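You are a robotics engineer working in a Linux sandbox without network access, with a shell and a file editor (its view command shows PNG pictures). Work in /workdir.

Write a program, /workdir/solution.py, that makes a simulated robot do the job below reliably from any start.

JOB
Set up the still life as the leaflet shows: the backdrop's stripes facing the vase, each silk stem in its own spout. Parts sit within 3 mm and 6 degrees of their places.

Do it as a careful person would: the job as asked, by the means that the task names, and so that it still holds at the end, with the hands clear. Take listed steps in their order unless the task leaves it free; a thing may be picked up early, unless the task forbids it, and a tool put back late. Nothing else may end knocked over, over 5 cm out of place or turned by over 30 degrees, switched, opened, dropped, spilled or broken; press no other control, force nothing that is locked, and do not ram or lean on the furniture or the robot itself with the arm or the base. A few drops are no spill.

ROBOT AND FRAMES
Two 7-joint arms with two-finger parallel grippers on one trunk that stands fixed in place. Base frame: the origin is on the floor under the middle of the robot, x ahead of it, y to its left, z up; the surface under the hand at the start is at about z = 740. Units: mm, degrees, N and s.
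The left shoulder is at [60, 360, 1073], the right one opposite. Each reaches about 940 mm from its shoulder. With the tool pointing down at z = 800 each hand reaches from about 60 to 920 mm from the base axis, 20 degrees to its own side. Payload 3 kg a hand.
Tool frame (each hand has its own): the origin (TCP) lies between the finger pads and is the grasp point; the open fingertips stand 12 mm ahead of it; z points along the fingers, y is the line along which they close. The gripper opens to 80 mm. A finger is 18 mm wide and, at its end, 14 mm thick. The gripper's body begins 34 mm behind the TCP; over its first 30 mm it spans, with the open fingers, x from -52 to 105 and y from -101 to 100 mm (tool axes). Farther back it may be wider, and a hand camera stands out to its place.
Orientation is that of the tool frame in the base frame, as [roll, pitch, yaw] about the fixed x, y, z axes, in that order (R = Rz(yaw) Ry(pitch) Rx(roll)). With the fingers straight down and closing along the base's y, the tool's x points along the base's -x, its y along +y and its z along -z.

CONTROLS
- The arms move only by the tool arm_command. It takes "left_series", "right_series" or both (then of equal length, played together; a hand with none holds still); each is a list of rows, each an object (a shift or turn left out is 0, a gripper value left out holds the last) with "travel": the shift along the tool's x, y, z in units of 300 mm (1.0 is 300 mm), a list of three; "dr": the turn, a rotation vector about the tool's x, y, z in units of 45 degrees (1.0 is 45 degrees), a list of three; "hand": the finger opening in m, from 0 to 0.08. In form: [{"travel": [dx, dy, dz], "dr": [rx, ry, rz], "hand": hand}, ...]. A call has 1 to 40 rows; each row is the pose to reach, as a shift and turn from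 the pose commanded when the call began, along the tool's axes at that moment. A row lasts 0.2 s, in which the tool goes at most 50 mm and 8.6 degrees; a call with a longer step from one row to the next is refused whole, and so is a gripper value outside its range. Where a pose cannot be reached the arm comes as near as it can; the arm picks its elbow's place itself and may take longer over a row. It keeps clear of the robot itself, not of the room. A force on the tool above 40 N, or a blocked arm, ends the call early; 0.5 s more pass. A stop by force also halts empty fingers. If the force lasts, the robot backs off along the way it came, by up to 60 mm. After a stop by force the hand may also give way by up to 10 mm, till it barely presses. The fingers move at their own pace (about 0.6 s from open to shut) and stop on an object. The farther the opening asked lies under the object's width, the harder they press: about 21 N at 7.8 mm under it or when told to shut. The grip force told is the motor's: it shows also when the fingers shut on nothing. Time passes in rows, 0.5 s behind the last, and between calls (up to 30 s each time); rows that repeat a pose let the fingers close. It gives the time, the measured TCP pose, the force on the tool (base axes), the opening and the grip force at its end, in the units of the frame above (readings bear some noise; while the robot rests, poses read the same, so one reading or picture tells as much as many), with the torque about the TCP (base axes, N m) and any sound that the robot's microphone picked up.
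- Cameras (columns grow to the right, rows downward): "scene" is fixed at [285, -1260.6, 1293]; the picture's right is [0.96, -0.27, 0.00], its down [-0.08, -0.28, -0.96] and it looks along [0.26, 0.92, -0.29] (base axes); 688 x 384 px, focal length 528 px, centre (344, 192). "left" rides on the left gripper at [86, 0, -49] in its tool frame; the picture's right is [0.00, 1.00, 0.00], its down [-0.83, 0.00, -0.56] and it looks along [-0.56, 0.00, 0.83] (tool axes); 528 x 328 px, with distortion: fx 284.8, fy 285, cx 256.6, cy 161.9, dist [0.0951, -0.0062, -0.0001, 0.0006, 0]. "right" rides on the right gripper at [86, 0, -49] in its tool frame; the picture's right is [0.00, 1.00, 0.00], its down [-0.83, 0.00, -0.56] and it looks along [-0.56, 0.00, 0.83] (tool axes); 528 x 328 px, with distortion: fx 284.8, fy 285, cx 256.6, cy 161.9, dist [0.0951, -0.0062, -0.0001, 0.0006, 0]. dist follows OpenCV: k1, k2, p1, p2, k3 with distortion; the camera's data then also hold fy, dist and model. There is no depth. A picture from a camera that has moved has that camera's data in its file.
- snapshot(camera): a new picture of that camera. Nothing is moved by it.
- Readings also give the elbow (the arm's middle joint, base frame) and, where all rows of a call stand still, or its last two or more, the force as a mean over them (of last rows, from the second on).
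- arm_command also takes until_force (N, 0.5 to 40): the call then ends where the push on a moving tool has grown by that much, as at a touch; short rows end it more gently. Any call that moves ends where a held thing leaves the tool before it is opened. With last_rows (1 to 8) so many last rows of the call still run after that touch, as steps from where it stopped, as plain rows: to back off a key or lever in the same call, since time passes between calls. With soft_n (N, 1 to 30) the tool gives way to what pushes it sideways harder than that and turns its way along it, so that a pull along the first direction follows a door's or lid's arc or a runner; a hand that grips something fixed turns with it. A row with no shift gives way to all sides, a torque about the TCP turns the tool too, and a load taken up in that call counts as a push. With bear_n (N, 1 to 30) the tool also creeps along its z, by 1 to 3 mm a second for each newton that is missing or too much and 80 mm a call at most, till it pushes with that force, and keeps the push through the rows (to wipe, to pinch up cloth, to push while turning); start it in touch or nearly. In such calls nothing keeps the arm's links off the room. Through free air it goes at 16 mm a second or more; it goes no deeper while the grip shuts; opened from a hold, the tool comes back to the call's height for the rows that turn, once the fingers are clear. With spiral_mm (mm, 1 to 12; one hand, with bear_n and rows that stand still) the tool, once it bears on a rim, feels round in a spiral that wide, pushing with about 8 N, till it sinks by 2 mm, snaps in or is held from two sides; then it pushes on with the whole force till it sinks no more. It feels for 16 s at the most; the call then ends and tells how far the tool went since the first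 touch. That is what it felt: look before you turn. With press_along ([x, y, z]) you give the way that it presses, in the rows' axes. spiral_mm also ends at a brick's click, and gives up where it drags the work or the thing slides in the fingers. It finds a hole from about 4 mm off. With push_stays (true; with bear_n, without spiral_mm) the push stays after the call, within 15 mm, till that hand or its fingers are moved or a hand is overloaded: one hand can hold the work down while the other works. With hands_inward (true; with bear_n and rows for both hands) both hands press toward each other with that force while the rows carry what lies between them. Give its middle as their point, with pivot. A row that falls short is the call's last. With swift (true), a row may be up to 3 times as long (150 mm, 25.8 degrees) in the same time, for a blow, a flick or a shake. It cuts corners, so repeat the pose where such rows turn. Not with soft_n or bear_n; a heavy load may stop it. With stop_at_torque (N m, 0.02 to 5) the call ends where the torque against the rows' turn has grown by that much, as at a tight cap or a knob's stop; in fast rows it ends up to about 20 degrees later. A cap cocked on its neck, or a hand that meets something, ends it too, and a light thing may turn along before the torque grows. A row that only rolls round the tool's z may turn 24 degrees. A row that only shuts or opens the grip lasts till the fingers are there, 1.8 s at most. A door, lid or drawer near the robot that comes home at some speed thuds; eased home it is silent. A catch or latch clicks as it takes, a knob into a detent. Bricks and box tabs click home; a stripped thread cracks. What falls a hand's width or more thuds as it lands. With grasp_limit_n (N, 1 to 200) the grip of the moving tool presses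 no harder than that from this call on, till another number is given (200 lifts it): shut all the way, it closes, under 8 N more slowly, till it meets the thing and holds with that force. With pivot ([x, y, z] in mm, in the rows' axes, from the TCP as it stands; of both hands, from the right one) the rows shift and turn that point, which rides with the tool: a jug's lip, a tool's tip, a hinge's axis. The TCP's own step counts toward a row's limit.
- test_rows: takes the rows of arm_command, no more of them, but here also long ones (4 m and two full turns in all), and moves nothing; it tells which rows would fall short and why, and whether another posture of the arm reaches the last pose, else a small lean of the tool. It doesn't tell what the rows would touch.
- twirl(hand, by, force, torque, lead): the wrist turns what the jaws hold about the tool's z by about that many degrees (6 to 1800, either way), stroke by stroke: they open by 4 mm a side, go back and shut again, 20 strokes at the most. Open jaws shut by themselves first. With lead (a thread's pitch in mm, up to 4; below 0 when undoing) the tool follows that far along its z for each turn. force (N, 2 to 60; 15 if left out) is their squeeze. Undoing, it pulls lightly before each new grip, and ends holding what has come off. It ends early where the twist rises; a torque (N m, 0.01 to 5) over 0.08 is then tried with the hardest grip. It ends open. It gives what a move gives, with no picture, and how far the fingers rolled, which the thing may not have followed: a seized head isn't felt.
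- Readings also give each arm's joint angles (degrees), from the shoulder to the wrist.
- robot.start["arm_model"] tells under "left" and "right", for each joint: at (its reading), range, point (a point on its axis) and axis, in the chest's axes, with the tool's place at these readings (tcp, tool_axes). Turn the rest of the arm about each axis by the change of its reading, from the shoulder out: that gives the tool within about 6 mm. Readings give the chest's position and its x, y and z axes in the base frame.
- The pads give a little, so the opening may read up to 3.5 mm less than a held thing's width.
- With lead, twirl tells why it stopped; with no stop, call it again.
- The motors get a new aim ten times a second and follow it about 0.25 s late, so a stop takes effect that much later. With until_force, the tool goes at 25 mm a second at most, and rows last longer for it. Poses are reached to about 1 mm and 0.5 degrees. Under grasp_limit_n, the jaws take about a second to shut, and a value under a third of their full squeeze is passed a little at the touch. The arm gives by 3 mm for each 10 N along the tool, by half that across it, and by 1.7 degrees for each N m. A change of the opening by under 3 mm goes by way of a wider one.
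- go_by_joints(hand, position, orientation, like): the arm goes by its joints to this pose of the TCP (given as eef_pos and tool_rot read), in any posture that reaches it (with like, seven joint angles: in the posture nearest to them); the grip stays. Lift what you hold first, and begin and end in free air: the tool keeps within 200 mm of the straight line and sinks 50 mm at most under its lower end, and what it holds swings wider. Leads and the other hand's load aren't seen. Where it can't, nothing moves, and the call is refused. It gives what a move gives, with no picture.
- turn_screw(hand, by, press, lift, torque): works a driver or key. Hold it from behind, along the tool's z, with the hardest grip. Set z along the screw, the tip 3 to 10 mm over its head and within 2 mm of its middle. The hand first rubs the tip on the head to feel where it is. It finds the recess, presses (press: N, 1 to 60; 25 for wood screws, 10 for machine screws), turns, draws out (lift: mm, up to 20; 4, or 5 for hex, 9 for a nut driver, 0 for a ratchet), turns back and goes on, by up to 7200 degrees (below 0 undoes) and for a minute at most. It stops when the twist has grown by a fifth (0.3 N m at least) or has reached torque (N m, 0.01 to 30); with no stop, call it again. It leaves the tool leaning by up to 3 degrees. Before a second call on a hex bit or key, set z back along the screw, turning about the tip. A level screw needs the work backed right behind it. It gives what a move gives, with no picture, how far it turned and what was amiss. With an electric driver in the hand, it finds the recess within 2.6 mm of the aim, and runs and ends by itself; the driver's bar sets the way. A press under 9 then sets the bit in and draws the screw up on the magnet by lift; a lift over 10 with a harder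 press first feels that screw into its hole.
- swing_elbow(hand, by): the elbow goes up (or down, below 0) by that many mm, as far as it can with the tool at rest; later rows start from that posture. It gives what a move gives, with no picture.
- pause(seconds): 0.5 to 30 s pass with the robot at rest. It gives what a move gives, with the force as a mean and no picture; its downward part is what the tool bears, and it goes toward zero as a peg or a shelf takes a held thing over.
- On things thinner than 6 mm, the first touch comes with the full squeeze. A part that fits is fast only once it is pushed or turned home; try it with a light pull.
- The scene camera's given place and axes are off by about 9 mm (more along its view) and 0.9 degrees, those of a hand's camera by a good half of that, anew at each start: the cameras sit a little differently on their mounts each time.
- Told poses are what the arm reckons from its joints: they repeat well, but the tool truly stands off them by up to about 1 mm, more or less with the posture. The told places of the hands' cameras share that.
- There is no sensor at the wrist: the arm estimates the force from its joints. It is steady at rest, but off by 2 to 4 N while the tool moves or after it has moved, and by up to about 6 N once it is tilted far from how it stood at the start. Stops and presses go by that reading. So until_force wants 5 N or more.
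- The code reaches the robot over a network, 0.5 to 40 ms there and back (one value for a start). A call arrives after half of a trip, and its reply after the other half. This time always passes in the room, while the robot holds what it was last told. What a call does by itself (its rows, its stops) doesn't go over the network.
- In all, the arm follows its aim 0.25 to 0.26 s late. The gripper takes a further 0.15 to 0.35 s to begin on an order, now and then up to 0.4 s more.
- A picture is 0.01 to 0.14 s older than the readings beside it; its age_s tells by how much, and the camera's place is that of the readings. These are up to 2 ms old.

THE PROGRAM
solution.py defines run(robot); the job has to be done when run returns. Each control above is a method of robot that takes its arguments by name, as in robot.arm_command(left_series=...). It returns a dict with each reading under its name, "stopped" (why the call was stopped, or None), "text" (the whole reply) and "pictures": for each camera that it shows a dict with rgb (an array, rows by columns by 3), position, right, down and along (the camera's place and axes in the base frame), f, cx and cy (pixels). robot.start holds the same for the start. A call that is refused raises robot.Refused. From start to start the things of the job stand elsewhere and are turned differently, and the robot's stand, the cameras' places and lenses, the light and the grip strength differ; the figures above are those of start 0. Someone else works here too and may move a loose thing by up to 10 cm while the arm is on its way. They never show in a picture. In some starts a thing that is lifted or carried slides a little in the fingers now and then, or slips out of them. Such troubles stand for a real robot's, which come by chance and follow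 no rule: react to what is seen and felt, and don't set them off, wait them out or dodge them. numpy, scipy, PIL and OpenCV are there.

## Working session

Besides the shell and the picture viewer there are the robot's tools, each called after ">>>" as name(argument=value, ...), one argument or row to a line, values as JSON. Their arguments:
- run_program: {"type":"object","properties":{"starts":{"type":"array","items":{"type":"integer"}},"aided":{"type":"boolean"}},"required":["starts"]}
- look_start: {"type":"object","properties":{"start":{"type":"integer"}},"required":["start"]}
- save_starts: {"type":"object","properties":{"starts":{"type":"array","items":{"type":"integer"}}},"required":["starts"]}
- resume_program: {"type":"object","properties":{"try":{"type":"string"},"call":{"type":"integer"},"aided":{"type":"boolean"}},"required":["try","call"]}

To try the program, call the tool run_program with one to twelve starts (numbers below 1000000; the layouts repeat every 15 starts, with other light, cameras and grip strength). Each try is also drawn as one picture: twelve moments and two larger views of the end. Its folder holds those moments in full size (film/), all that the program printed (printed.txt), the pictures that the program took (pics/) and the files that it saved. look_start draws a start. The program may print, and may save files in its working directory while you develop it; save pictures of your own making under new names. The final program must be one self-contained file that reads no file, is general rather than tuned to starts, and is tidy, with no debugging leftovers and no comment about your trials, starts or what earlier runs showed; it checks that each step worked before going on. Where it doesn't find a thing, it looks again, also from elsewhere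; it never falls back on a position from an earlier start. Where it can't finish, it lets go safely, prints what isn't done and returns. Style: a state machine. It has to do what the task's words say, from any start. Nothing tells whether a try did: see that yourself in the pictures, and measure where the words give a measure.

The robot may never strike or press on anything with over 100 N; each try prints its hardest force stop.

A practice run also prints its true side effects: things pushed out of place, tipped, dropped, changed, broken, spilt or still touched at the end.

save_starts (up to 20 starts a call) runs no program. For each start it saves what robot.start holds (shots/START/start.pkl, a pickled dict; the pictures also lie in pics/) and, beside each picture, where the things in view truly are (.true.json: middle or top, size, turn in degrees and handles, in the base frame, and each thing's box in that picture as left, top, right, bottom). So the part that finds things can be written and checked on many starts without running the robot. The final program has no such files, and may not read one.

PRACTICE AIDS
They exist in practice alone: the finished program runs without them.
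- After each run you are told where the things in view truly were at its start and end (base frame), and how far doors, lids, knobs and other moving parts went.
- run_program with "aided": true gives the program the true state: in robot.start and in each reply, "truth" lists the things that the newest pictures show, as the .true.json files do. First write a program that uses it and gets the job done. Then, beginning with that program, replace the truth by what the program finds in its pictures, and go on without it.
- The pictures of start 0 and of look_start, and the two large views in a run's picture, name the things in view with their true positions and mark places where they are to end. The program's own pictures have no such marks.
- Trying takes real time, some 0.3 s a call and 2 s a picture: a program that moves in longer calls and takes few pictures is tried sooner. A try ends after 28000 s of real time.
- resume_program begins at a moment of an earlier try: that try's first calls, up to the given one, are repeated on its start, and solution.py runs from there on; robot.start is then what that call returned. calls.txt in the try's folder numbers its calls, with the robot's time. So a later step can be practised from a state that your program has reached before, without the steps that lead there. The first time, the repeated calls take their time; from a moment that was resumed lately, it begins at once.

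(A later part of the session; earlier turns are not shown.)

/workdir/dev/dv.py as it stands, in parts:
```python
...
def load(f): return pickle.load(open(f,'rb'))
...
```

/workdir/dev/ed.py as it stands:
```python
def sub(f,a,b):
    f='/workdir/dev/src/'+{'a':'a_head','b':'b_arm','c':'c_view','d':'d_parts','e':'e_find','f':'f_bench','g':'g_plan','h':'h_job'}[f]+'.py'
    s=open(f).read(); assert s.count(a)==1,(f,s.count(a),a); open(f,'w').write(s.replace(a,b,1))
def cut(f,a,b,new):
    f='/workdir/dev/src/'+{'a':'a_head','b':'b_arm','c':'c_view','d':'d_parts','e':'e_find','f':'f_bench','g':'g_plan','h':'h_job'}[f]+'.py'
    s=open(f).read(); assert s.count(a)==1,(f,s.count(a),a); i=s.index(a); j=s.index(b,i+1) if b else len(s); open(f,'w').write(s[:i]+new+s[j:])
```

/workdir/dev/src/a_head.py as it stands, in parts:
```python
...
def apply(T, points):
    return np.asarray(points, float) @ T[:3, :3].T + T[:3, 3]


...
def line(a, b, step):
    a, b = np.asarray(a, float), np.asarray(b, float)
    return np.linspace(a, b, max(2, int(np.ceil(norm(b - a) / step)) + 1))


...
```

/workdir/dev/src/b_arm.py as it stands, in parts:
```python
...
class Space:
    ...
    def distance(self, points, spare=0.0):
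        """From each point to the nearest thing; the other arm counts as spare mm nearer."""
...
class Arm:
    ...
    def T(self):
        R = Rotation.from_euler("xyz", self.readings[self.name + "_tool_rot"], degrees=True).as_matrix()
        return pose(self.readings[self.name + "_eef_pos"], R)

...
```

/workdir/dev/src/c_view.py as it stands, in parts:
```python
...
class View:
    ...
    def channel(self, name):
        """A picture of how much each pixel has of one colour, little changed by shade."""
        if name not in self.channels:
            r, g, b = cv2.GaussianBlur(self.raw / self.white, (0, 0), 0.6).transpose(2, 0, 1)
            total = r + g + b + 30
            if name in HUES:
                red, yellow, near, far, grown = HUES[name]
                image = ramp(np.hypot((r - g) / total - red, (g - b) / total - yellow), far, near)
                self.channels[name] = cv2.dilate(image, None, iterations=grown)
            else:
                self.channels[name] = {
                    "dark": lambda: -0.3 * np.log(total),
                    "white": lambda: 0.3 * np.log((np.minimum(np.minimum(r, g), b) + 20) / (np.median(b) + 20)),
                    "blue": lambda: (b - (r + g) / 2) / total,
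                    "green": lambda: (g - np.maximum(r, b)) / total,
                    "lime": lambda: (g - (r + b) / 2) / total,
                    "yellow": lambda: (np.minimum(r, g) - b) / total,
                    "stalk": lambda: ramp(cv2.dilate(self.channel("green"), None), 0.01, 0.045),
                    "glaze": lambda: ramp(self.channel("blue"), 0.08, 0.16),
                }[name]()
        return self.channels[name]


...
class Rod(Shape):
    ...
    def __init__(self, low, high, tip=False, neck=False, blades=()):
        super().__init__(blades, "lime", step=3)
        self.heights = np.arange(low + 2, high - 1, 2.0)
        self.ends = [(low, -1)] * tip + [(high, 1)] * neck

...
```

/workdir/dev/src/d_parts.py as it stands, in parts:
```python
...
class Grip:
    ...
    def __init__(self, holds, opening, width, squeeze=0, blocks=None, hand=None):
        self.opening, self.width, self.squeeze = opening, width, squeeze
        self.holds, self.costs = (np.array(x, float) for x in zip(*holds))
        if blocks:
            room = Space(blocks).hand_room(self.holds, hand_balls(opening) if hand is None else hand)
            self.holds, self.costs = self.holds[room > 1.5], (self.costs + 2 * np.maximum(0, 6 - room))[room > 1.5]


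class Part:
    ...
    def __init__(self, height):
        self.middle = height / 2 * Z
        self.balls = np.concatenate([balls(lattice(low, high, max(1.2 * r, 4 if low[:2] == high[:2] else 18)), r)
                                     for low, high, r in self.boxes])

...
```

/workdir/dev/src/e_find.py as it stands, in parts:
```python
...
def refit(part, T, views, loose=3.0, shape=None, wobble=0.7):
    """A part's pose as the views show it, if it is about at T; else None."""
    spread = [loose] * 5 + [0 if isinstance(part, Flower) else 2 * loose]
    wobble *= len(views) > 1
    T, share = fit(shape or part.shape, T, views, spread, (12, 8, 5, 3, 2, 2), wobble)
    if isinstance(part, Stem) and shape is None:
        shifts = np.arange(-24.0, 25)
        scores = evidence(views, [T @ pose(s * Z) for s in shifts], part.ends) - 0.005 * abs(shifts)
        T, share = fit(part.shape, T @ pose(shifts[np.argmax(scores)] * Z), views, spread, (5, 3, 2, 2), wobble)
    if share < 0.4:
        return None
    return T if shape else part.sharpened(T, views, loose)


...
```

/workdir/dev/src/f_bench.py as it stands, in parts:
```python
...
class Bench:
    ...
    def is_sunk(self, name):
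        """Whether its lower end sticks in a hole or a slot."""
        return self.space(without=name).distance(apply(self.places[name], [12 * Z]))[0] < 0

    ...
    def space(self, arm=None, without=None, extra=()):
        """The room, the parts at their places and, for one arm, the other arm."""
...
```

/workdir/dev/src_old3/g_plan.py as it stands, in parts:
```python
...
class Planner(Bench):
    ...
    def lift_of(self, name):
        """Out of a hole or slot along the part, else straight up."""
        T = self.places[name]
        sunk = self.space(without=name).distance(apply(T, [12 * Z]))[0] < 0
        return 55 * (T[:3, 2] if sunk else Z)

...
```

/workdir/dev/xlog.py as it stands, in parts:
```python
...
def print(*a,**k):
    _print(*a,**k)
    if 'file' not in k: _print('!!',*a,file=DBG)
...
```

```bash
cd /workdir/dev; python3 - <<'E'
from ed import *
sub('c','''                    "lime": lambda: (g - (r + b) / 2) / total,\n''','')
sub('c','super().__init__(blades, "lime", step=3)','super().__init__(blades, "green", step=3)')
sub('f','''        return self.space(without=name).distance(apply(self.places[name], [12 * Z]))[0] < 0''',
'''        T = self.places[name]
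        return T[2, 2] > 0.6 and self.space(without=name).distance(apply(T, line(2 * Z, 26 * Z, 4))).min() < -1.5''')
sub('e','if share < 0.4:','if share < 0.35:')
E
for s in 225 232; do ./lg 019_start$s 'inspect_part.*vase' 200 175 | awk '/inspect_part.* lid/{exit} {print}' | grep -v ' view ' | tail -32; done
```

```text
grasp #183 t264 r511 cpu18 
 . #184 cmd right rows4 op12.2 F[1.6, 1.6, 0.3] M[-0.19, 0.26, -0.05] 
 . #185 cmd right rows9 op12.2 F[-1.8, 1.6, 0.0] M[-0.15, -0.14, -0.14] 
 . #186 cmd right rows5 op43.5 F[-0.1, 0.3, 0.0] M[-0.08, 0.04, -0.16] 
 . #187 cmd right rows6 op43.5 F[-0.3, 1.2, -2.9] M[-0.17, -0.04, -0.18] 
carry #187 t276 r535 cpu18 vase right seat c30 o12 hold[0.1 -0.3 84.3] z[-0. -0. -1.]
 . #188 carry to [-52. 1. 234.] 
 . #189 carry to [-22. 0. 95.] 
align #189 t278 r543 cpu18 
 . fit#51 stage v[51, 52, 53] sh0.56 met[169, 159, 211] d[0. -0. -0.] r[-0. 0. 0.] [0. -0. -0.] z[0. 0. 1.] y[-0. 1. -0.]
 . fit#52 vase v[51, 52, 53] sh0.65 met[93, 92, 84] d[-1.4 -1. 0.9] r[0.3 1.8 3.4] [-23.4 -0.7 36.6] z[0.03 -0. 1.] y[-0.06 1. 0.]
 . fit#53 mouth v[51, 52, 53] sh1.00 met[0, 0, 11] d[0.7 -0.4 0.1] r[0. 0. -0.6] [-19.8 -1.4 36.7] z[0. -0. 1.] y[-0.05 1. 0.]
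 . #202 cmd right rows10 op45.4 F[0.0, 1.0, -2.1] M[-0.11, -0.01, -0.1] 
 . fit#54 stage v[54, 55] sh0.48 met[119, 179] d[0. -0. -0.] r[-0. 0. 0.] [0. -0. -0.] z[0. 0. 1.] y[-0. 1. -0.]
 . fit#55 vase v[54, 55, 51] sh0.53 met[66, 63, 79] d[-4. 0.4 -0.2] r[-0.3 2.1 -0.] [-25.5 1. 10.2] z[0.04 0. 1.] y[-0. 1. -0.]
 . fit#56 mouth v[54, 55, 51] sh0.87 met[16, 11, 0] d[-0.7 -0.5 1.2] r[0. 0. -0.6] [-22.9 0.8 11.3] z[0. -0. 1.] y[0.01 1. 0.]
insert #204 t297 r594 cpu20 vase right seat c30 o12 hold[-1.9 1.6 83.3] z[-0. -0. -1.]
 . #205 cmd right rows9 op45.4 F[0.5, 1.5, 0.2] M[-0.21, 0.05, -0.01] STOP row 8 (right hand): 
 . #206 cmd right rows4 op45.4 F[0.2, -0.5, -2.7] M[0.07, 0.02, -0.18] 
 . #207 cmd right rows9 op45.4 F[-0.1, -1.1, -1.3] M[0.11, 0.06, -0.09] STOP row 7 (right hand): 
 . #208 cmd right rows4 op45.8 F[-1.9, -0.2, -4.3] M[0.01, -0.13, -0.13] 
 . #209 cmd right rows9 op45.8 F[-0.4, 0.7, 0.1] M[-0.13, 0.08, -0.06] STOP row 8 (right hand): 
 . #210 cmd right rows4 op45.8 F[-0.2, -0.2, -2.6] M[-0.04, 0.05, -0.17] 
 . #211 cmd right rows9 op45.8 F[1.4, 1.5, -3.0] M[-0.19, 0.21, -0.15] 
 . #212 cmd right rows5 op12.2 F[1.1, 1.4, -1.7] M[-0.04, 0.18, -0.16] 
 . #213 cmd right rows5 op12.2 F[-0.4, 2.4, -2.6] M[-0.31, -0.04, -0.12] 
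check #213 t313 r628 cpu20 
 . fit#57 stage v[56, 57, 58] sh0.45 met[109, 229, 109] d[0. -0. -0.] r[-0. -0. 0.] [0. -0. -0.] z[-0. 0. 1.] y[-0. 1. -0.]
 . fit#58 vase v[56, 57, 58] sh0.65 met[164, 175, 174] d[-2.9 0.5 -0.2] r[0.1 0.6 -3.1] [-23. 1.3 0.1] z[0.01 0. 1.] y[0.05 1. -0.]
 . fit#59 mouth v[56, 57, 58] sh0.91 met[89, 83, 89] d[-0.1 0.2 0.2] r[-0. 0. -0.1] [-22.2 1.5 0.3] z[0. -0. 1.] y[0.06 1. 0.]
choose #219 t318 r638 cpu21 
 . place vase [-22.2 1.5 0.3] z[0. -0. 1.] y[0.06 1. 0.] SEATED [1.5 3.2]
 . fit#57 vase v[48, 49] sh0.82 met[199, 248] d[-1.1 -1.5 0.2] r[-0. 1.1 -0.6] [-146.4 -61.5 -16.8] z[-0. 0.02 1.] y[-0.98 0.22 -0.01]
 . fit#58 mouth v[48, 49] sh1.00 met[96, 96] d[-0. 0. 0.1] r[-0. 0. 0.3] [-146.6 -60. -16.7] z[0. -0. 1.] y[-0.98 0.22 0.]
fetch #187 t295 r564 cpu21 vase right seat c47 o12 hold[0. 0. 84.] z[-0. -0. -1.]
 . #188 cmd right rows5 op12.2 F[2.8, -0.3, -0.7] M[0.18, 0.22, 0.09] 
 . fit#59 vase v[48, 49, 50] sh0.80 met[201, 252, 193] d[-1. -0.4 0.2] r[-0.3 0.6 -0.4] [-146.5 -61.1 -16.5] z[-0. 0.01 1.] y[-0.97 0.22 -0.01]
 . fit#60 mouth v[48, 49, 50] sh1.00 met[96, 96, 96] d[0.1 -0.1 -0.1] r[-0. 0. 0.3] [-146.7 -60. -16.6] z[0. -0. 1.] y[-0.98 0.22 0.]
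grasp #191 t300 r571 cpu21 
 . #192 cmd right rows4 op12.2 F[1.7, -0.4, -1.4] M[0.13, 0.24, 0.08] 
 . #193 cmd right rows10 op12.2 F[1.2, 1.0, 0.9] M[0.04, 0.19, 0.19] 
 . #194 cmd right rows5 op42.7 F[2.0, 1.2, -1.0] M[-0.03, 0.04, 0.0] 
 . #195 cmd right rows6 op42.7 F[1.7, 0.8, -4.4] M[0.04, 0.22, 0.1] 
carry #195 t312 r594 cpu21 vase right seat c47 o12 hold[-0.6 -0.1 84.2] z[0. -0. -1.]
 . #196 carry to [-52. -1. 235.] 
 . #197 carry to [-22. -0. 95.] 
align #197 t316 r601 cpu21 
 . fit#61 stage v[51, 52, 53] sh0.56 met[180, 174, 201] d[0. -0. -0.] r[-0. 0. 0.] [0. -0. -0.] z[0. 0. 1.] y[-0. 1. -0.]
 . fit#62 vase v[51, 52, 53] sh0.57 met[77, 65, 90] d[-1.4 -0.4 -0.] r[0.3 1.7 1.7] [-23.7 -0.7 35.4] z[0.03 -0. 1.] y[-0.03 1. 0.]
 . fit#63 mouth v[51, 52, 53] sh1.00 met[0, 0, 11] d[0.6 -0.4 0.1] r[0. 0. -0.5] [-20.6 -1.3 35.4] z[0. -0. 1.] y[-0.02 1. 0.]
 . #210 cmd right rows10 op44.4 F[2.8, 1.2, -2.6] M[0.01, 0.35, 0.03] 
 . fit#64 stage v[54, 55] sh0.51 met[149, 176] d[-0. 0. -0.] r[-0. -0. 0.] [-0. 0. -0.] z[-0. 0. 1.] y[-0. 1. -0.]
 . fit#65 vase v[54, 55, 51] sh0.60 met[87, 93, 82] d[-1.8 -1.2 -0.1] r[0. 1.8 1.2] [-24.2 -1.1 10.3] z[0.03 0. 1.] y[-0.02 1. -0.]
 . fit#66 mouth v[54, 55, 51] sh0.81 met[35, 11, 0] d[-0.6 -0.8 1.] r[0. 0. -0.1] [-22. -1.6 11.2] z[0. -0. 1.] y[-0.02 1. 0.]
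insert #212 t336 r655 cpu24 vase right seat c47 o12 hold[-0.6 -0.1 84.2] z[0. -0. -1.]
 . #213 cmd right rows9 op44.5 F[1.5, -0.8, -2.1] M[0.12, 0.15, -0.02] 
 . #214 cmd right rows5 op12.6 F[2.2, 0.2, -0.8] M[0.15, 0.13, 0.1] 
 . #215 cmd right rows5 op12.6 F[1.0, 0.2, -1.5] M[0.16, 0.09, 0.01] 
check #215 t342 r666 cpu24 
 . fit#67 stage v[56, 57, 58] sh0.48 met[133, 231, 126] d[-0. -0. -0.] r[-0. -0. 0.] [-0. -0. -0.] z[-0. 0. 1.] y[-0. 1. -0.]
 . fit#68 vase v[56, 57, 58] sh0.66 met[139, 211, 160] d[-1.2 -0.6 -0.5] r[-0.2 1. -1.8] [-22.8 -0.4 0.5] z[0.02 -0. 1.] y[0.03 1. 0.]
 . fit#69 mouth v[56, 57, 58] sh0.86 met[82, 83, 82] d[0.1 0.1 0.1] r[0. 0. -0.2] [-21.3 -0.6 0.6] z[0. -0. 1.] y[0.04 1. 0.]
choose #223 t350 r684 cpu25 
 . place vase [-21.3 -0.6 0.6] z[0. -0. 1.] y[0.04 1. 0.] SEATED [1. 2.]
```

```bash
cd /workdir/dev; python3 ov.py 019_start225 2 640x480 3 52 53 59
```

```text
(no output)
```

View /tmp/o.png

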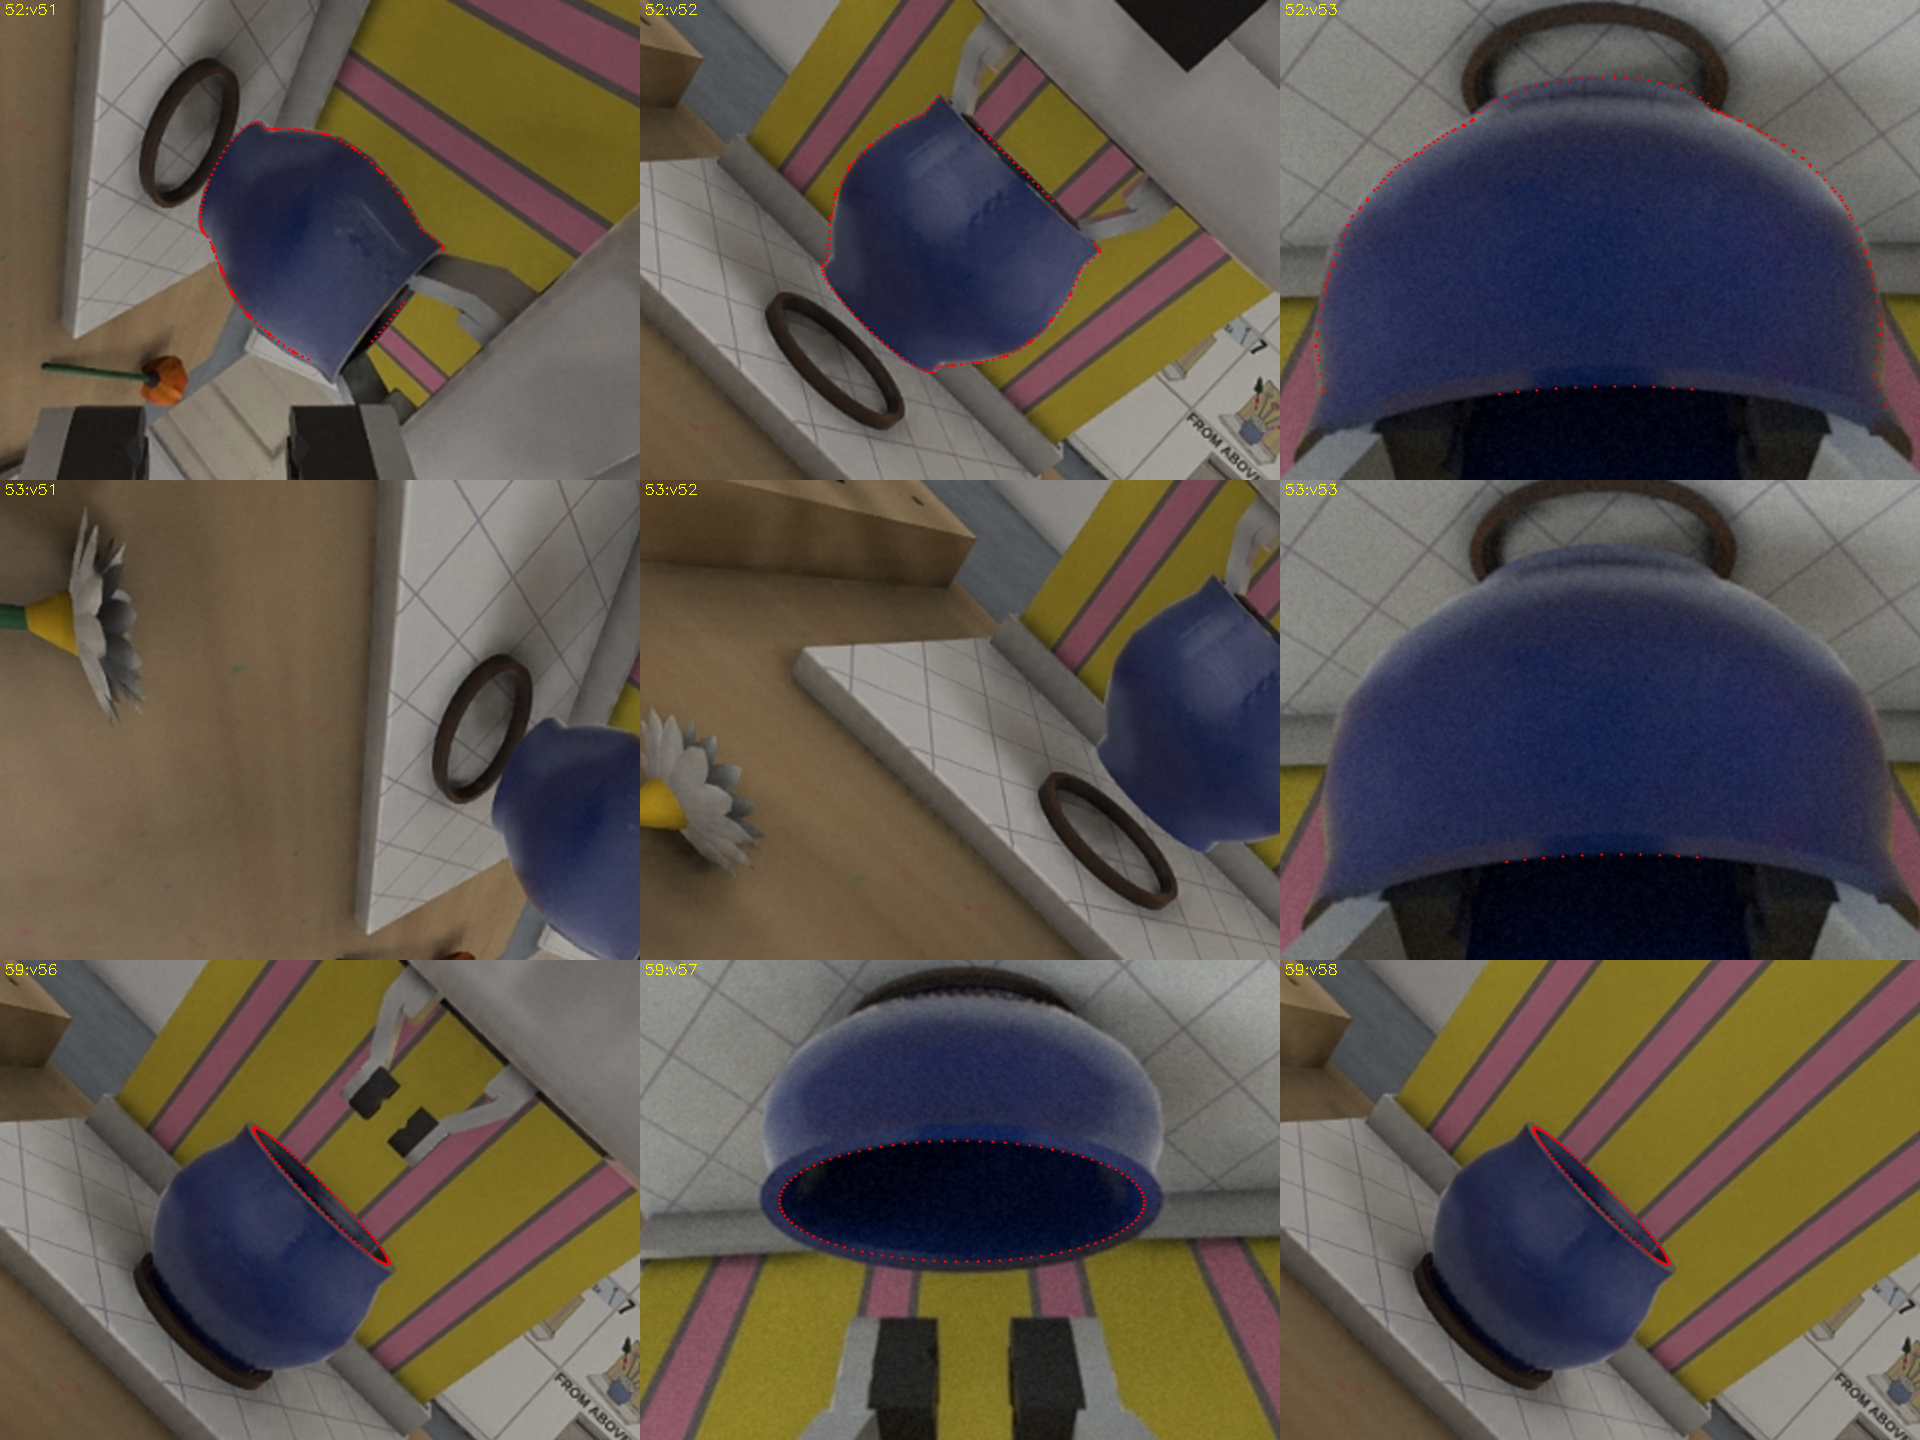

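```bash
cd /workdir/runs/019_start225; ls pics | tail -5; ls pics | wc -l; ls film; tail -5 printed.txt; cd /workdir/dev; python3 - <<'E'
from ov import *
for run in sorted(glob.glob('/workdir/runs/019_*')):
    d=load(run+'/fits.pkl'); S=d['stage']; o=run[-3:]+' stage yaw %.1f '%np.degrees(np.arctan2(S[1,0],S[0,0]))
    for n in('vase','lid'):
        if n in d['places']:
            T=d['places'][n]; o+=' %s %.1f'%(n,np.degrees(np.arctan2(T[1,1],T[0,1]))%180)
    print(o)
E
```

```text
722_left.png
726_left.json
726_left.png
732_left.json
732_left.png
320
00_0s.png
01_37s.png
02_77s.png
03_121s.png
04_172s.png
05_243s.png
06_343s.png
07_482s.png
08_661s.png
09_775s.png
10_905s.png
11_1041s.png
grasp: the fingers read 0.0 mm on the sprig
grasp: the fingers read 0.0 mm on the sprig
grasp: the fingers read 0.0 mm on the sprig
Not in place: sprig, fern
stage [654.02 -24.55 767.8 ] calls 683 real 1838
225 stage yaw -0.1  vase 86.8 lid 85.9
226 stage yaw 0.1  vase 90.3 lid 91.1
228 stage yaw -0.2  lid 42.1
229 stage yaw 0.1  vase 89.6 lid 90.7
230 stage yaw -0.1  vase 87.8 lid 90.2
231 stage yaw 0.1  vase 93.5 lid 94.2
232 stage yaw -0.4  vase 87.6 lid 87.1
233 stage yaw 0.0  vase 91.2 lid 91.2
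235 stage yaw 0.3  vase 90.0 lid 90.0
236 stage yaw 0.0  vase 90.4 lid 89.9
238 stage yaw -0.2  vase 89.7 lid 90.6
239 stage yaw 0.2 
```

```bash
cd /workdir/dev; for s in 225 226 228 229 230 231 232 233 235 236 238 239; do echo "$s: $(grep -a 'place backdrop.*SEATED' ../runs/019_start$s/debug.txt | tail -1 | sed 's/  */ /g' | cut -c1-110)"; done;  ./lg 019_start236 'insert.*backdrop' 16 150; ./lg 019_start239 'insert.*backdrop' 16 150
```

```text
225:  . place backdrop [58.4 0.9 -0.2] z[ 0.02 -0.01 1. ] y[-0. 1. 0.] SEATED [2.5 1. ]
226: 
228:  . place backdrop [58.7 0.1 0.4] z[ 0. -0. 1.] y[-0. 1. 0.] SEATED [0.9 0.2]
229: 
230:  . place backdrop [56.4 0.7 -0.1] z[-0.01 -0. 1. ] y[0.01 1. 0. ] SEATED [3. 0.9]
231: 
232:  . place backdrop [58.3 -0.5 -0.2] z[0. 0.01 1. ] y[-0.01 1. -0.01] SEATED [0.9 0.5]
233:  . place backdrop [56.8 0.4 -0.1] z[ 0. -0. 1.] y[0. 1. 0.] SEATED [1. 0.2]
235: 
236:  . place backdrop [58.5 -0.7 0.1] z[0.02 0. 1. ] y[-0. 1. -0.] SEATED [2.7 1. ]
238:  . place backdrop [58.5 -1.1 0.2] z[ 0. -0. 1.] y[-0. 1. 0.] SEATED [1.5 0.1]
239: 
insert #154 t223 r422 cpu16 backdrop left seat c69 o22 hold[0.4 31.1 229.1] z[-0. 0. -1.]
 . #155 cmd left rows11 op2.9 F[1.1, 0.5, -0.6] M[-0.09, 0.02, 0.07] 
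 . #156 cmd left rows6 op2.9 F[1.2, -2.3, -1.2] M[0.23, 0.06, 0.07] 
 . #157 cmd left rows9 op2.9 F[1.9, -1.1, -1.6] M[0.2, 0.33, 0.02] 
 . #158 cmd left rows7 op2.9 F[0.0, -1.6, -1.5] M[0.35, 0.03, 0.23] 
 . #159 cmd left rows8 op2.9 F[0.3, -2.2, 0.3] M[0.42, -0.04, 0.24] 
 . #160 cmd left rows5 op21.9 F[1.4, -1.6, -0.7] M[0.38, 0.09, 0.1] 
 . #161 cmd left rows6 op21.9 F[0.5, 0.1, 0.5] M[0.1, 0.11, -0.03] 
check #161 t238 r457 cpu16 
 . view 42 right az80 el25 eye [6. -274. 209.]
 . view 43 left az-91 el56 eye [56. 116. 327.]
 . view 44 right az80 el25 eye [6. -274. 209.]
 . fit#47 stage v[42, 43, 44] sh0.76 met[192, 202, 208] d[-0. -0. -0.] r[0. -0. -0.] [-0. -0. -0.] z[-0. -0. 1.] y[0. 1. 0.]
 . fit#48 backdrop v[42, 43, 44] sh0.97 met[88, 0, 88] d[0.6 -0.3 0.2] r[-0. 0.7 0.4] [58.5 -0.7 0.1] z[0.02 0. 1.] y[-0. 1. -0.]
choose #168 t244 r471 cpu17 
 . place backdrop [58.5 -0.7 0.1] z[0.02 0. 1.] y[-0. 1. -0.] SEATED [2.7 1.]
insert #379 t559 r1021 cpu61 backdrop left seat c47 o22 hold[1.3 0. 229.7] z[-0. -0. -1.]
 . #380 cmd left rows11 op2.7 F[-0.2, -0.6, 0.7] M[0.15, 0.1, 0.0] 
 . #381 cmd left rows6 op2.7 F[0.1, -2.2, -0.3] M[-0.04, -0.03, -0.16] 
 . #382 cmd left rows9 op2.7 F[0.6, -0.4, 0.5] M[-0.21, 0.28, -0.07] 
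 . #383 cmd left rows7 op2.8 F[-0.2, -0.4, 2.8] M[-0.01, 0.19, -0.23] 
 . #384 cmd left rows8 op2.7 F[-1.1, -0.5, 3.9] M[-0.05, 0.15, -0.12] 
 . #385 cmd left rows5 op21.7 F[-0.3, 0.2, 1.5] M[0.0, 0.2, 0.12] 
 . #386 cmd left rows6 op21.7 F[1.2, -0.5, 1.0] M[0.04, 0.27, 0.09] 
check #386 t574 r1057 cpu61 
 . view 110 right az-20 el25 eye [-203. 89. 209.]
 . view 111 left az-89 el56 eye [57. 97. 338.]
 . view 112 right az-20 el25 eye [-203. 90. 209.]
 . fit#219 stage v[110, 111, 112] sh0.62 met[166, 174, 167] d[0. -0. 0.] r[-0. 0. 0.] [0. -0. 0.] z[0. 0. 1.] y[-0. 1. -0.]
 . fit#220 backdrop v[110, 111, 112] sh0.72 met[170, 0, 167] d[-1.7 0.1 -0.6] r[-0.2 -1.9 -0.2] [56.8 -0.5 -0.2] z[-0.03 0. 1.] y[0. 1. -0.]
choose #393 t580 r1071 cpu62 
 . place backdrop [56.8 -0.5 -0.2] z[-0.03 0. 1.] y[0. 1. -0.] [5. 1.8]
```

```bash
cd /workdir/dev; ./lg 019_start228 'inspect_part.*vase' 60 130 | grep -v cmd | head -42; echo; ./lg 019_start239 'check #4' 22 130;  grep -an '!!' ../runs/019_start239/debug.txt | head; grep -an '!!' ../runs/016_start212/debug.txt | head -5
```

```text
inspect_part #219 t339 r712 cpu24 vase right seat c36 o12 hold[0. 0. 84.] z[-0. -0. -1.]
 . view 58 right az99 el40 eye [26. -470. 187.]
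 . view 59 right az25 el60 eye [-88. -370. 230.]
 . fit#55 vase v[58, 59] sh0.83 met[219, 272] d[0.9 1.8 0.] r[-0.9 -1.3 -1.7] [-1.8 -324.6 -17.6] z[-0.01 0. 1.] y[-0.11 0.99 -0.]
 . fit#56 mouth v[58, 59] sh1.00 met[96, 96] d[0.1 -0. 0.] r[-0. 0. -0.] [-2.9 -324.6 -17.6] z[0. 0. 1.] y[-0.11 0.99 -0.]
fetch #225 t350 r733 cpu24 vase right seat c36 o12 hold[0. 0. 84.] z[-0. -0. -1.]
 . view 60 right az6 el56 eye [-90. -337. 165.]
 . fit#57 vase v[58, 59, 60] sh0.83 met[218, 265, 229] d[0.5 -0.5 0.5] r[-0.2 -0.3 -0.1] [-2.3 -325. -17.1] z[-0.01 0. 1.] y[-0.11
 . fit#58 mouth v[58, 59, 60] sh1.00 met[96, 96, 96] d[-0. -0. 0.] r[-0. 0. 0.2] [-2.9 -324.8 -17.1] z[0. 0. 1.] y[-0.11 0.99 -0.]
grasp #229 t355 r741 cpu25 
carry #233 t367 r763 cpu25 vase right seat c36 o12 hold[0.3 -0.2 83.8] z[-0. 0. -1.]
 . #234 carry to [-34. -326. 236.] 
 . #235 carry to [-52. 1. 234.] 
 . #236 carry to [-22. 0. 95.] 
align #236 t371 r773 cpu25 
 . view 61 left az-50 el25 eye [-192. 184. 156.]
 . view 62 left az-0 el26 eye [-278. -1. 155.]
 . view 63 right az-0 el56 eye [-108. -3. 167.]
 . fit#59 stage v[61, 62, 63] sh0.55 met[177, 164, 199] d[0. -0. -0.] r[-0. 0. 0.] [0. -0. -0.] z[0. 0. 1.] y[-0. 1. -0.]
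 . fit#60 vase v[61, 62, 63] sh0.67 met[94, 87, 84] d[-0.8 -0.5 -0.5] r[0.6 1.8 4.1] [-22.9 -0.5 34.8] z[0.03 -0.01 1.] y[-0.07 1.
 . fit#61 mouth v[61, 62, 63] sh1.00 met[0, 0, 11] d[0.6 -0.4 0.1] r[0. 0. -0.5] [-19.4 -1.9 34.9] z[0. 0. 1.] y[-0.06 1. -0.]
 . view 64 left az-0 el26 eye [-278. -1. 155.]
 . view 65 right az-4 el56 eye [-111. 4. 144.]
 . fit#62 stage v[64, 65] sh0.48 met[125, 165] d[0. -0. -0.] r[-0. 0. 0.] [0. -0. -0.] z[0. 0. 1.] y[-0. 1. -0.]
 . fit#63 vase v[64, 65, 61] sh0.54 met[67, 73, 74] d[-3.8 0.9 -0.6] r[0.1 2.2 -0.3] [-26. 0.8 10.2] z[0.04 0. 1.] y[0. 1. -0.]
 . fit#64 mouth v[64, 65, 61] sh0.85 met[29, 11, 0] d[-0.8 -1.2 1.3] r[0. 0. -0.1] [-23.4 -0.3 11.4] z[0. 0. 1.] y[0.01 1. -0.]
insert #249 t388 r817 cpu28 vase right seat c36 o12 hold[-2.3 1.7 84.3] z[0. 0.01 -1.]
check #256 t402 r844 cpu28 
 . view 66 left az-0 el26 eye [-278. -1. 155.]
 . view 67 right az-3 el56 eye [-109. 1. 185.]
 . view 68 left az-0 el26 eye [-278. -1. 155.]
 . fit#65 stage v[66, 67, 68] sh0.57 met[162, 225, 168] d[0. -0. -0.] r[-0. -0. 0.] [0. -0. -0.] z[-0. 0. 1.] y[-0. 1. -0.]
 . fit#66 vase v[66, 67, 68] sh0.13 met[54, 16, 33] d[-2.3 0.7 0.9] r[-0.9 0.1 -2.] [-22.5 -0.2 3.2] z[-0.01 0.01 1.] y[0.03 1. -0
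!! the vase is not where it should be
search #263 t411 r864 cpu29 
choose #263 t411 r864 cpu29 
search #263 t411 r864 cpu29 
 . view 69 left az-26 el67 eye [-46. 437. 377.]
 . view 70 left az-40 el75 eye [-99. 448. 395.]
 . view 71 left az11 el55 eye [-302. 206. 334.]
 . view 72 left az-1 el56 eye [-385. 145. 338.]
 . view 73 left az-11 el70 eye [-2. 186. 384.]

check #428 t638 r1192 cpu66 
 . view 121 right az-20 el25 eye [-203. 90. 209.]
 . view 122 left az-89 el56 eye [58. 97. 338.]
 . view 123 right az-20 el25 eye [-203. 90. 209.]
 . fit#227 stage v[121, 122, 123] sh0.67 met[170, 183, 173] d[0. -0. -0.] r[-0. 0. 0.] [0. -0. -0.] z[0. 0. 1.] y[-0. 1. -0.]
 . fit#228 backdrop v[121, 122, 123] sh0.73 met[176, 0, 170] d[-1.7 0.2 -0.4] r[-0.1 -0.5 -0.1] [56.4 -0.5 -0.2] z[-0.01 0. 1.] y[
choose #433 t642 r1202 cpu66 
search #433 t642 r1202 cpu66 
 . view 124 left az-29 el70 eye [-57. 411. 388.]
 . view 125 left az-60 el69 eye [-142. 535. 383.]
 . view 126 left az10 el55 eye [-307. 246. 337.]
 . view 127 left az-14 el66 eye [-327. 171. 376.]
 . view 128 left az-14 el60 eye [-64. 222. 357.]
 . view 129 right az26 el57 eye [-46. -69. 339.]
 . view 130 right az31 el70 eye [-57. -325. 378.]
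 . view 131 right az11 el62 eye [-302. -311. 356.]
 . view 132 right az1 el62 eye [-315. -19. 356.]
choose #463 t678 r1271 cpu70 
search #463 t678 r1271 cpu70 
 . view 133 left az-42 el88 eye [84. 368. 414.]
 . view 134 left az-73 el65 eye [-130. 595. 374.]
 . view 135 left az24 el59 eye [-256. 196. 351.]
400:!! the vase is not where it should be
492:!! Not in place: vase, lid, rose, daisy, poppy, sprig, fern
59:!! insert: the backdrop does not go in: stopped in row 20 (left hand): the force on the tool changed by as much as was asked; the commanded pose now lies on the row's line, as far along as the tool got
81:!! insert: the backdrop does not go in: stopped in row 20 (left hand): the force on the tool changed by as much as was asked; the commanded pose now lies on the row's line, as far along as the tool got
116:!! the vase is not where it should be
204:!! Not in place: vase, lid, rose, daisy, poppy, sprig, fern
```

```bash
cd /workdir/dev; ./lg 019_start228 'insert #249' 10 200; sed -n 385,400p ../runs/019_start239/debug.txt | cut -c1-170; python3 ov.py 019_start228 1 0 3 v64 v65 v66 v67 v72 v77; cp /tmp/o.png /tmp/o2.png; grep -a -B14 'vase is not where' ../runs/019_start239/debug.txt | grep view | cut -c1-40;  grep -a -B12 'vase is not where' ../runs/016_start212/debug.txt | cut -c1-140
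```

```text
insert #249 t388 r817 cpu28 vase right seat c36 o12 hold[-2.3 1.7 84.3] z[0. 0.01 -1.]
 . #250 cmd right rows9 op48.6 F[-0.2, -0.3, 2.1] M[-0.19, -0.12, 0.17] STOP row 7 (right hand): 
 . #251 cmd right rows4 op48.6 F[-0.1, -0.4, -1.5] M[-0.13, -0.11, 0.11] 
 . #252 cmd right rows9 op48.8 F[-0.9, -0.3, -2.9] M[-0.24, -0.2, 0.07] STOP row 8 (right hand): 
 . #253 cmd right rows5 op48.8 F[-0.9, -0.2, -2.0] M[-0.23, 0.0, -0.01] 
 . #254 cmd right rows9 op49.1 F[1.5, 2.3, -0.2] M[-0.14, -0.28, 0.34] 
 . #255 cmd right rows5 op13.0 F[1.4, 6.9, 8.1] M[0.12, -0.17, 0.06] 
 . #256 cmd right rows6 op12.1 F[-0.5, -0.6, -2.3] M[-0.01, -0.14, 0.08] 
check #256 t402 r844 cpu28 
 . view 66 left az-0 el26 eye [-278. -1. 155.]
  . view 211 left az0 el25 eye [-285.    4.  159.]
  . view 212 right az1 el56 eye [-106.    1.  146.]
  . fit#416 stage v[211, 212] sh0.46 met[119, 155] d[ 0. -0. -0.] r[-0. -0.  0.] [ 0. -0. -0.] z[-0.  0.  1.] y[-0.  1. -0.]
  . fit#417 vase v[211, 212, 208] sh0.55 met[88, 85, 67] d[-2.   0.5  0.4] r[ 0.3  1.4 -1.5] [-23.5   0.1  10.8] z[ 0.02 -0.    1.  ] y[0.03 1.   0.  ]
  . fit#418 mouth v[211, 212, 208] sh0.77 met[29, 12, 0] d[-0.1  0.   0.5] r[ 0.  -0.  -0.2] [-21.5  -0.2  11.3] z[0. 0. 1.] y[ 0.03  1.   -0.  ]
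insert #731 t1073 r1736 cpu118 vase right seat c51 o12 hold[-0.4 -0.1 83.7] z[ 0.  0. -1.]
  . #732 cmd right rows9 op47.9 F[-2.6, 2.1, -1.2] M[-0.39, -0.29, 0.14]  
  . #733 cmd right rows5 op12.7 F[-3.8, 7.8, 6.8] M[0.09, -0.18, 0.04]  
  . #734 cmd right rows5 op11.9 F[-1.8, 1.0, -3.4] M[-0.04, -0.27, 0.06]  
check #734 t1080 r1745 cpu118 
  . view 213 left az0 el25 eye [-285.    4.  159.]
  . view 214 right az2 el56 eye [-105.   -0.  186.]
  . view 215 left az0 el25 eye [-285.    4.  159.]
  . fit#419 stage v[213, 214, 215] sh0.53 met[151, 164, 177] d[ 0. -0.  0.] r[-0. -0.  0.] [ 0. -0.  0.] z[-0.  0.  1.] y[-0.  1. -0.]
  . fit#420 vase v[213, 214, 215] sh0.13 met[35, 37, 30] d[-3.3 -0.7  4.2] r[-1.1 -0.7 -0.6] [-25.2  -0.2   4.7] z[-0.01  0.01  1.  ] y[ 0.01  1.   -0.01]
!! the vase is not where it should be
  . view 212 right az1 el56 eye [-106.  
  . view 213 left az0 el25 eye [-285.   
  . view 214 right az2 el56 eye [-105.  
  . view 215 left az0 el25 eye [-285.   
  . fit#46 backdrop v[40, 41] sh0.96 met[71, 0] d[ 0.2 -0.1 -0. ] r[-0.4 -0.1  0.4] [58.  -0.7  0.5] z[-0.    0.01  1.  ] y[-0.01  1.   -0.0
choose #135 t211 r315 cpu21 
  . place backdrop [58.  -0.7  0.5] z[-0.    0.01  1.  ] y[-0.01  1.   -0.01] SEATED [0.8 0.6]
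inspect_part #135 t211 r315 cpu21 vase right seat c42 o12 hold[ 0.  0. 84.] z[-0. -0. -1.]
  . view 42 right az76 el40 eye [ -19. -419.  187.]
  . view 43 right az2 el60 eye [ -70. -287.  227.]
  . fit#47 vase v[42, 43] sh0.74 met[206, 194] d[2.2 0.4 0.5] r[-1.1 -1.1  0. ] [  14.5 -286.3  -16.5] z[-0.01 -0.01  1.  ] y[-1.    0.04 -0
  . fit#48 mouth v[42, 43] sh0.76 met[72, 73] d[ 0.1 -0.  -0.2] r[ 0.  -0.   0.3] [  14.1 -287.3  -16.8] z[0. 0. 1.] y[-1.    0.03  0.  ]
fetch #142 t220 r326 cpu22 vase right seat c42 o12 hold[ 0.  0. 84.] z[-0. -0. -1.]
  . #143 cmd right rows5 op11.4 F[-0.4, 0.6, 0.8] M[0.07, -0.16, -0.03]  
  . view 44 right az90 el55 eye [  12. -363.  162.]
  . fit#49 vase v[44] sh0.04 met[12] d[ 0.2  0.7 -0.1] r[-1.4  0.1  1.9] [  13.4 -287.1  -16.9] z[-0.02  0.    1.  ] y[-1.    0.   -0.02]
!! the vase is not where it should be
```

View /tmp/o2.png

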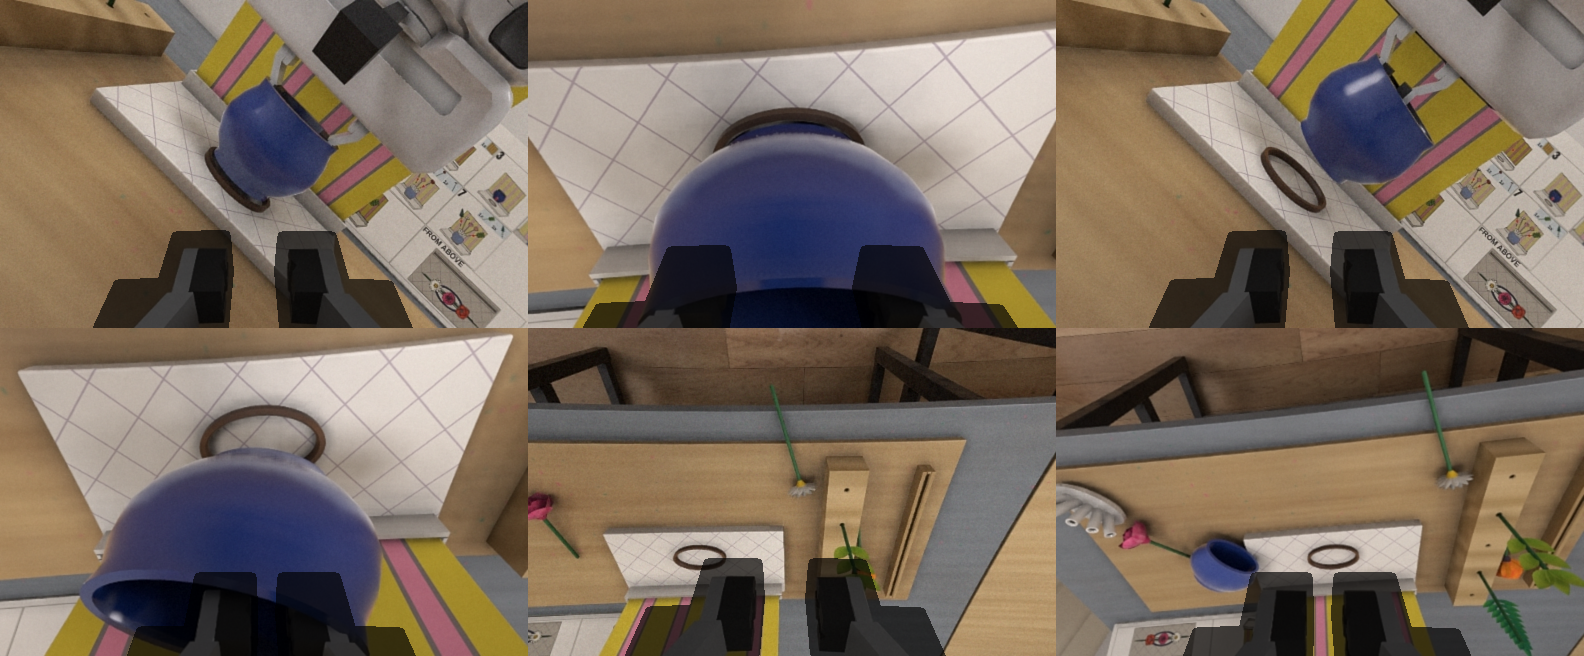

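```bash
cd /workdir/dev; for r in ../runs/016_* ../runs/019_*; do echo "$(basename $r): $(awk '/^carry.* vase/{f=1} /^check|^choose/{f=0} f&&/cmd/{print $6}' $r/debug.txt | tr '\n' ' ' | cut -c1-150)"; done; python3 ov.py 016_start212 1 0 3 v42 v43 v44 v45 v46 v47; grep -a -A4 'vase is not where' ../runs/016_start212/debug.txt | cut -c1-100; grep -n -E '^ *(14[0-9]|150)\b' ../runs/016_start212/calls.txt | cut -c1-220
```

```text
016_start210: op45.5 op45.8 op45.8 op47.1 op47.5 op12.3 op12.3 
016_start211: op45.2 op45.4 op11.6 op11.6 
016_start212: 
016_start214: op43.5 op43.6 op11.5 op11.5 
016_start221: op44.8 op45.0 op12.2 op12.2 
016_start223: op46.8 op46.8 op46.8 op11.8 op11.8 
019_start225: op45.4 op45.4 op45.4 op45.4 op45.8 op45.8 op45.8 op45.8 op12.2 op12.2 
019_start226: op45.8 op45.8 op11.8 op11.8 
019_start228: op47.5 op48.6 op48.6 op48.8 op48.8 op49.1 op13.0 op12.1 
019_start229: op44.6 op44.7 op44.9 op12.0 op12.0 
019_start230: op46.5 op46.8 op46.8 op11.8 op11.8 
019_start231: op46.2 op46.2 op11.9 op11.9 
019_start232: op44.4 op44.5 op12.6 op12.6 
019_start233: op43.8 op43.9 op44.1 op44.2 op44.2 op44.4 op44.4 op44.5 op11.5 op11.5 
019_start235: op45.8 op45.8 op11.8 op11.8 
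019_start236: op43.4 op43.5 op11.6 op11.6 
019_start238: op44.2 op44.2 op44.2 op44.5 op44.5 op44.5 op11.5 op11.5 
019_start239: op45.9 op11.9 op11.9 op47.2 op47.9 op12.7 op11.9 
!! the vase is not where it should be
search #147 t230 r335 cpu22 
choose #147 t230 r335 cpu22 
search #147 t230 r335 cpu22 
  . view 45 left az-43 el73 eye [ 23. 432. 387.]
140:140 219.3 s go_by_joints
141:141 220.3 s pause
142:142 220.3 s snapshot
143:143 222.8 s arm_command
144:144 225.6 s go_by_joints
145:145 226.6 s pause
146:146 226.6 s snapshot
147:147 229.8 s go_by_joints
148:148 233.6 s go_by_joints
149:149 234.6 s pause
150:150 234.6 s snapshot
```

View /tmp/o.png

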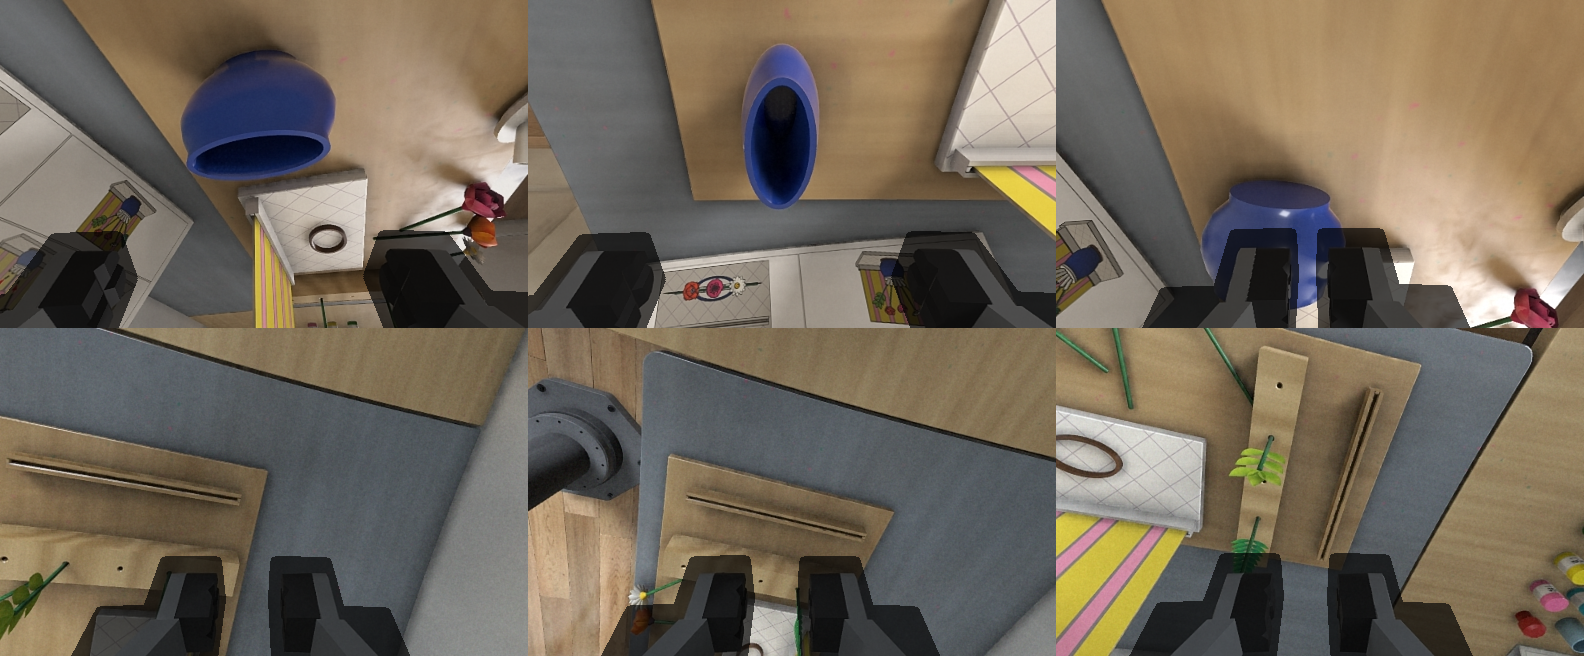

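```bash
cd /workdir/dev; cat x8.py build.sh; ls ../runs/019_start228/state*; sed -n '225,240p' ../runs/019_start228/calls.txt
```

```text
import pickle
np.set_printoptions(suppress=True,precision=1,linewidth=200)
def run(robot):
    D='/workdir/runs/016_start212/'
    st=pickle.load(open(D+'state067.pkl','rb')); robot.start['arm_model']=st['model']
    b=Planner(robot); b.stage,b.leaflet,b.places=st['stage'],st['leaflet'],st['places']; b.searching=False
    arm=b.arms['left']; part=PARTS['backdrop']; hold=inv(pickle.load(open(D+'fits.pkl','rb'))['fits'][34]['T'])@arm.T
    goal=b.stage@SLOT; top=goal@part.entry[0]@hold
    def card(): return (inv(goal)@arm.T@inv(hold))[:3,3]
    def tell(w):
        r=robot.snapshot(camera='right'); print(w,[(t['centre'],t['tilt']) for t in r['truth'] if 'backdrop' in t['name']])
    for dx,dy in [(-1.5,0),(-1,0),(-.5,0),(0,0),(.5,0),(1,0),(1.5,0),(0,-1.5),(0,-.7),(0,.7),(0,1.5)]:
        path=[shifted(goal@s@hold,(dx,dy,0)) for s in part.entry]
        s=arm.slide(*path,speed=9,hold=3,until_force=8)
        print(dx,dy,card(),(s or '')[:18],arm.readings['left_contact_force'],arm.readings['left_wrist_torque'])
        arm.slide(shifted(arm.T,(30-card()[2])*Z),top,speed=30,hold=2)
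#!/bin/bash
# build.sh [extra file]: concatenates the sources into solution.py
cd /workdir/dev; if [ -n "$1" ]; then cat src/[a-y]_*.py "$@" > ../solution.py; else cat src/*.py > ../solution.py; fi; python3 -m py_compile ../solution.py; wc -l ../solution.py
../runs/019_start228/state067.pkl
../runs/019_start228/state095.pkl
../runs/019_start228/state136.pkl
../runs/019_start228/state177.pkl
../runs/019_start228/state219.pkl
../runs/019_start228/state263.pkl
../runs/019_start228/state291.pkl
../runs/019_start228/state321.pkl
../runs/019_start228/state350.pkl
../runs/019_start228/state380.pkl
../runs/019_start228/state409.pkl
../runs/019_start228/state438.pkl
../runs/019_start228/state467.pkl
../runs/019_start228/state496.pkl
225 350.4 s snapshot
226 353.0 s arm_command
227 354.1 s go_by_joints
228 355.1 s pause
229 355.1 s snapshot
230 356.6 s arm_command
231 359.0 s arm_command
232 365.3 s arm_command
233 367.0 s arm_command
234 368.3 s go_by_joints
235 369.9 s go_by_joints
236 371.1 s go_by_joints
237 372.1 s pause
238 377.3 s go_by_joints
239 378.5 s go_by_joints
240 379.5 s pause
```

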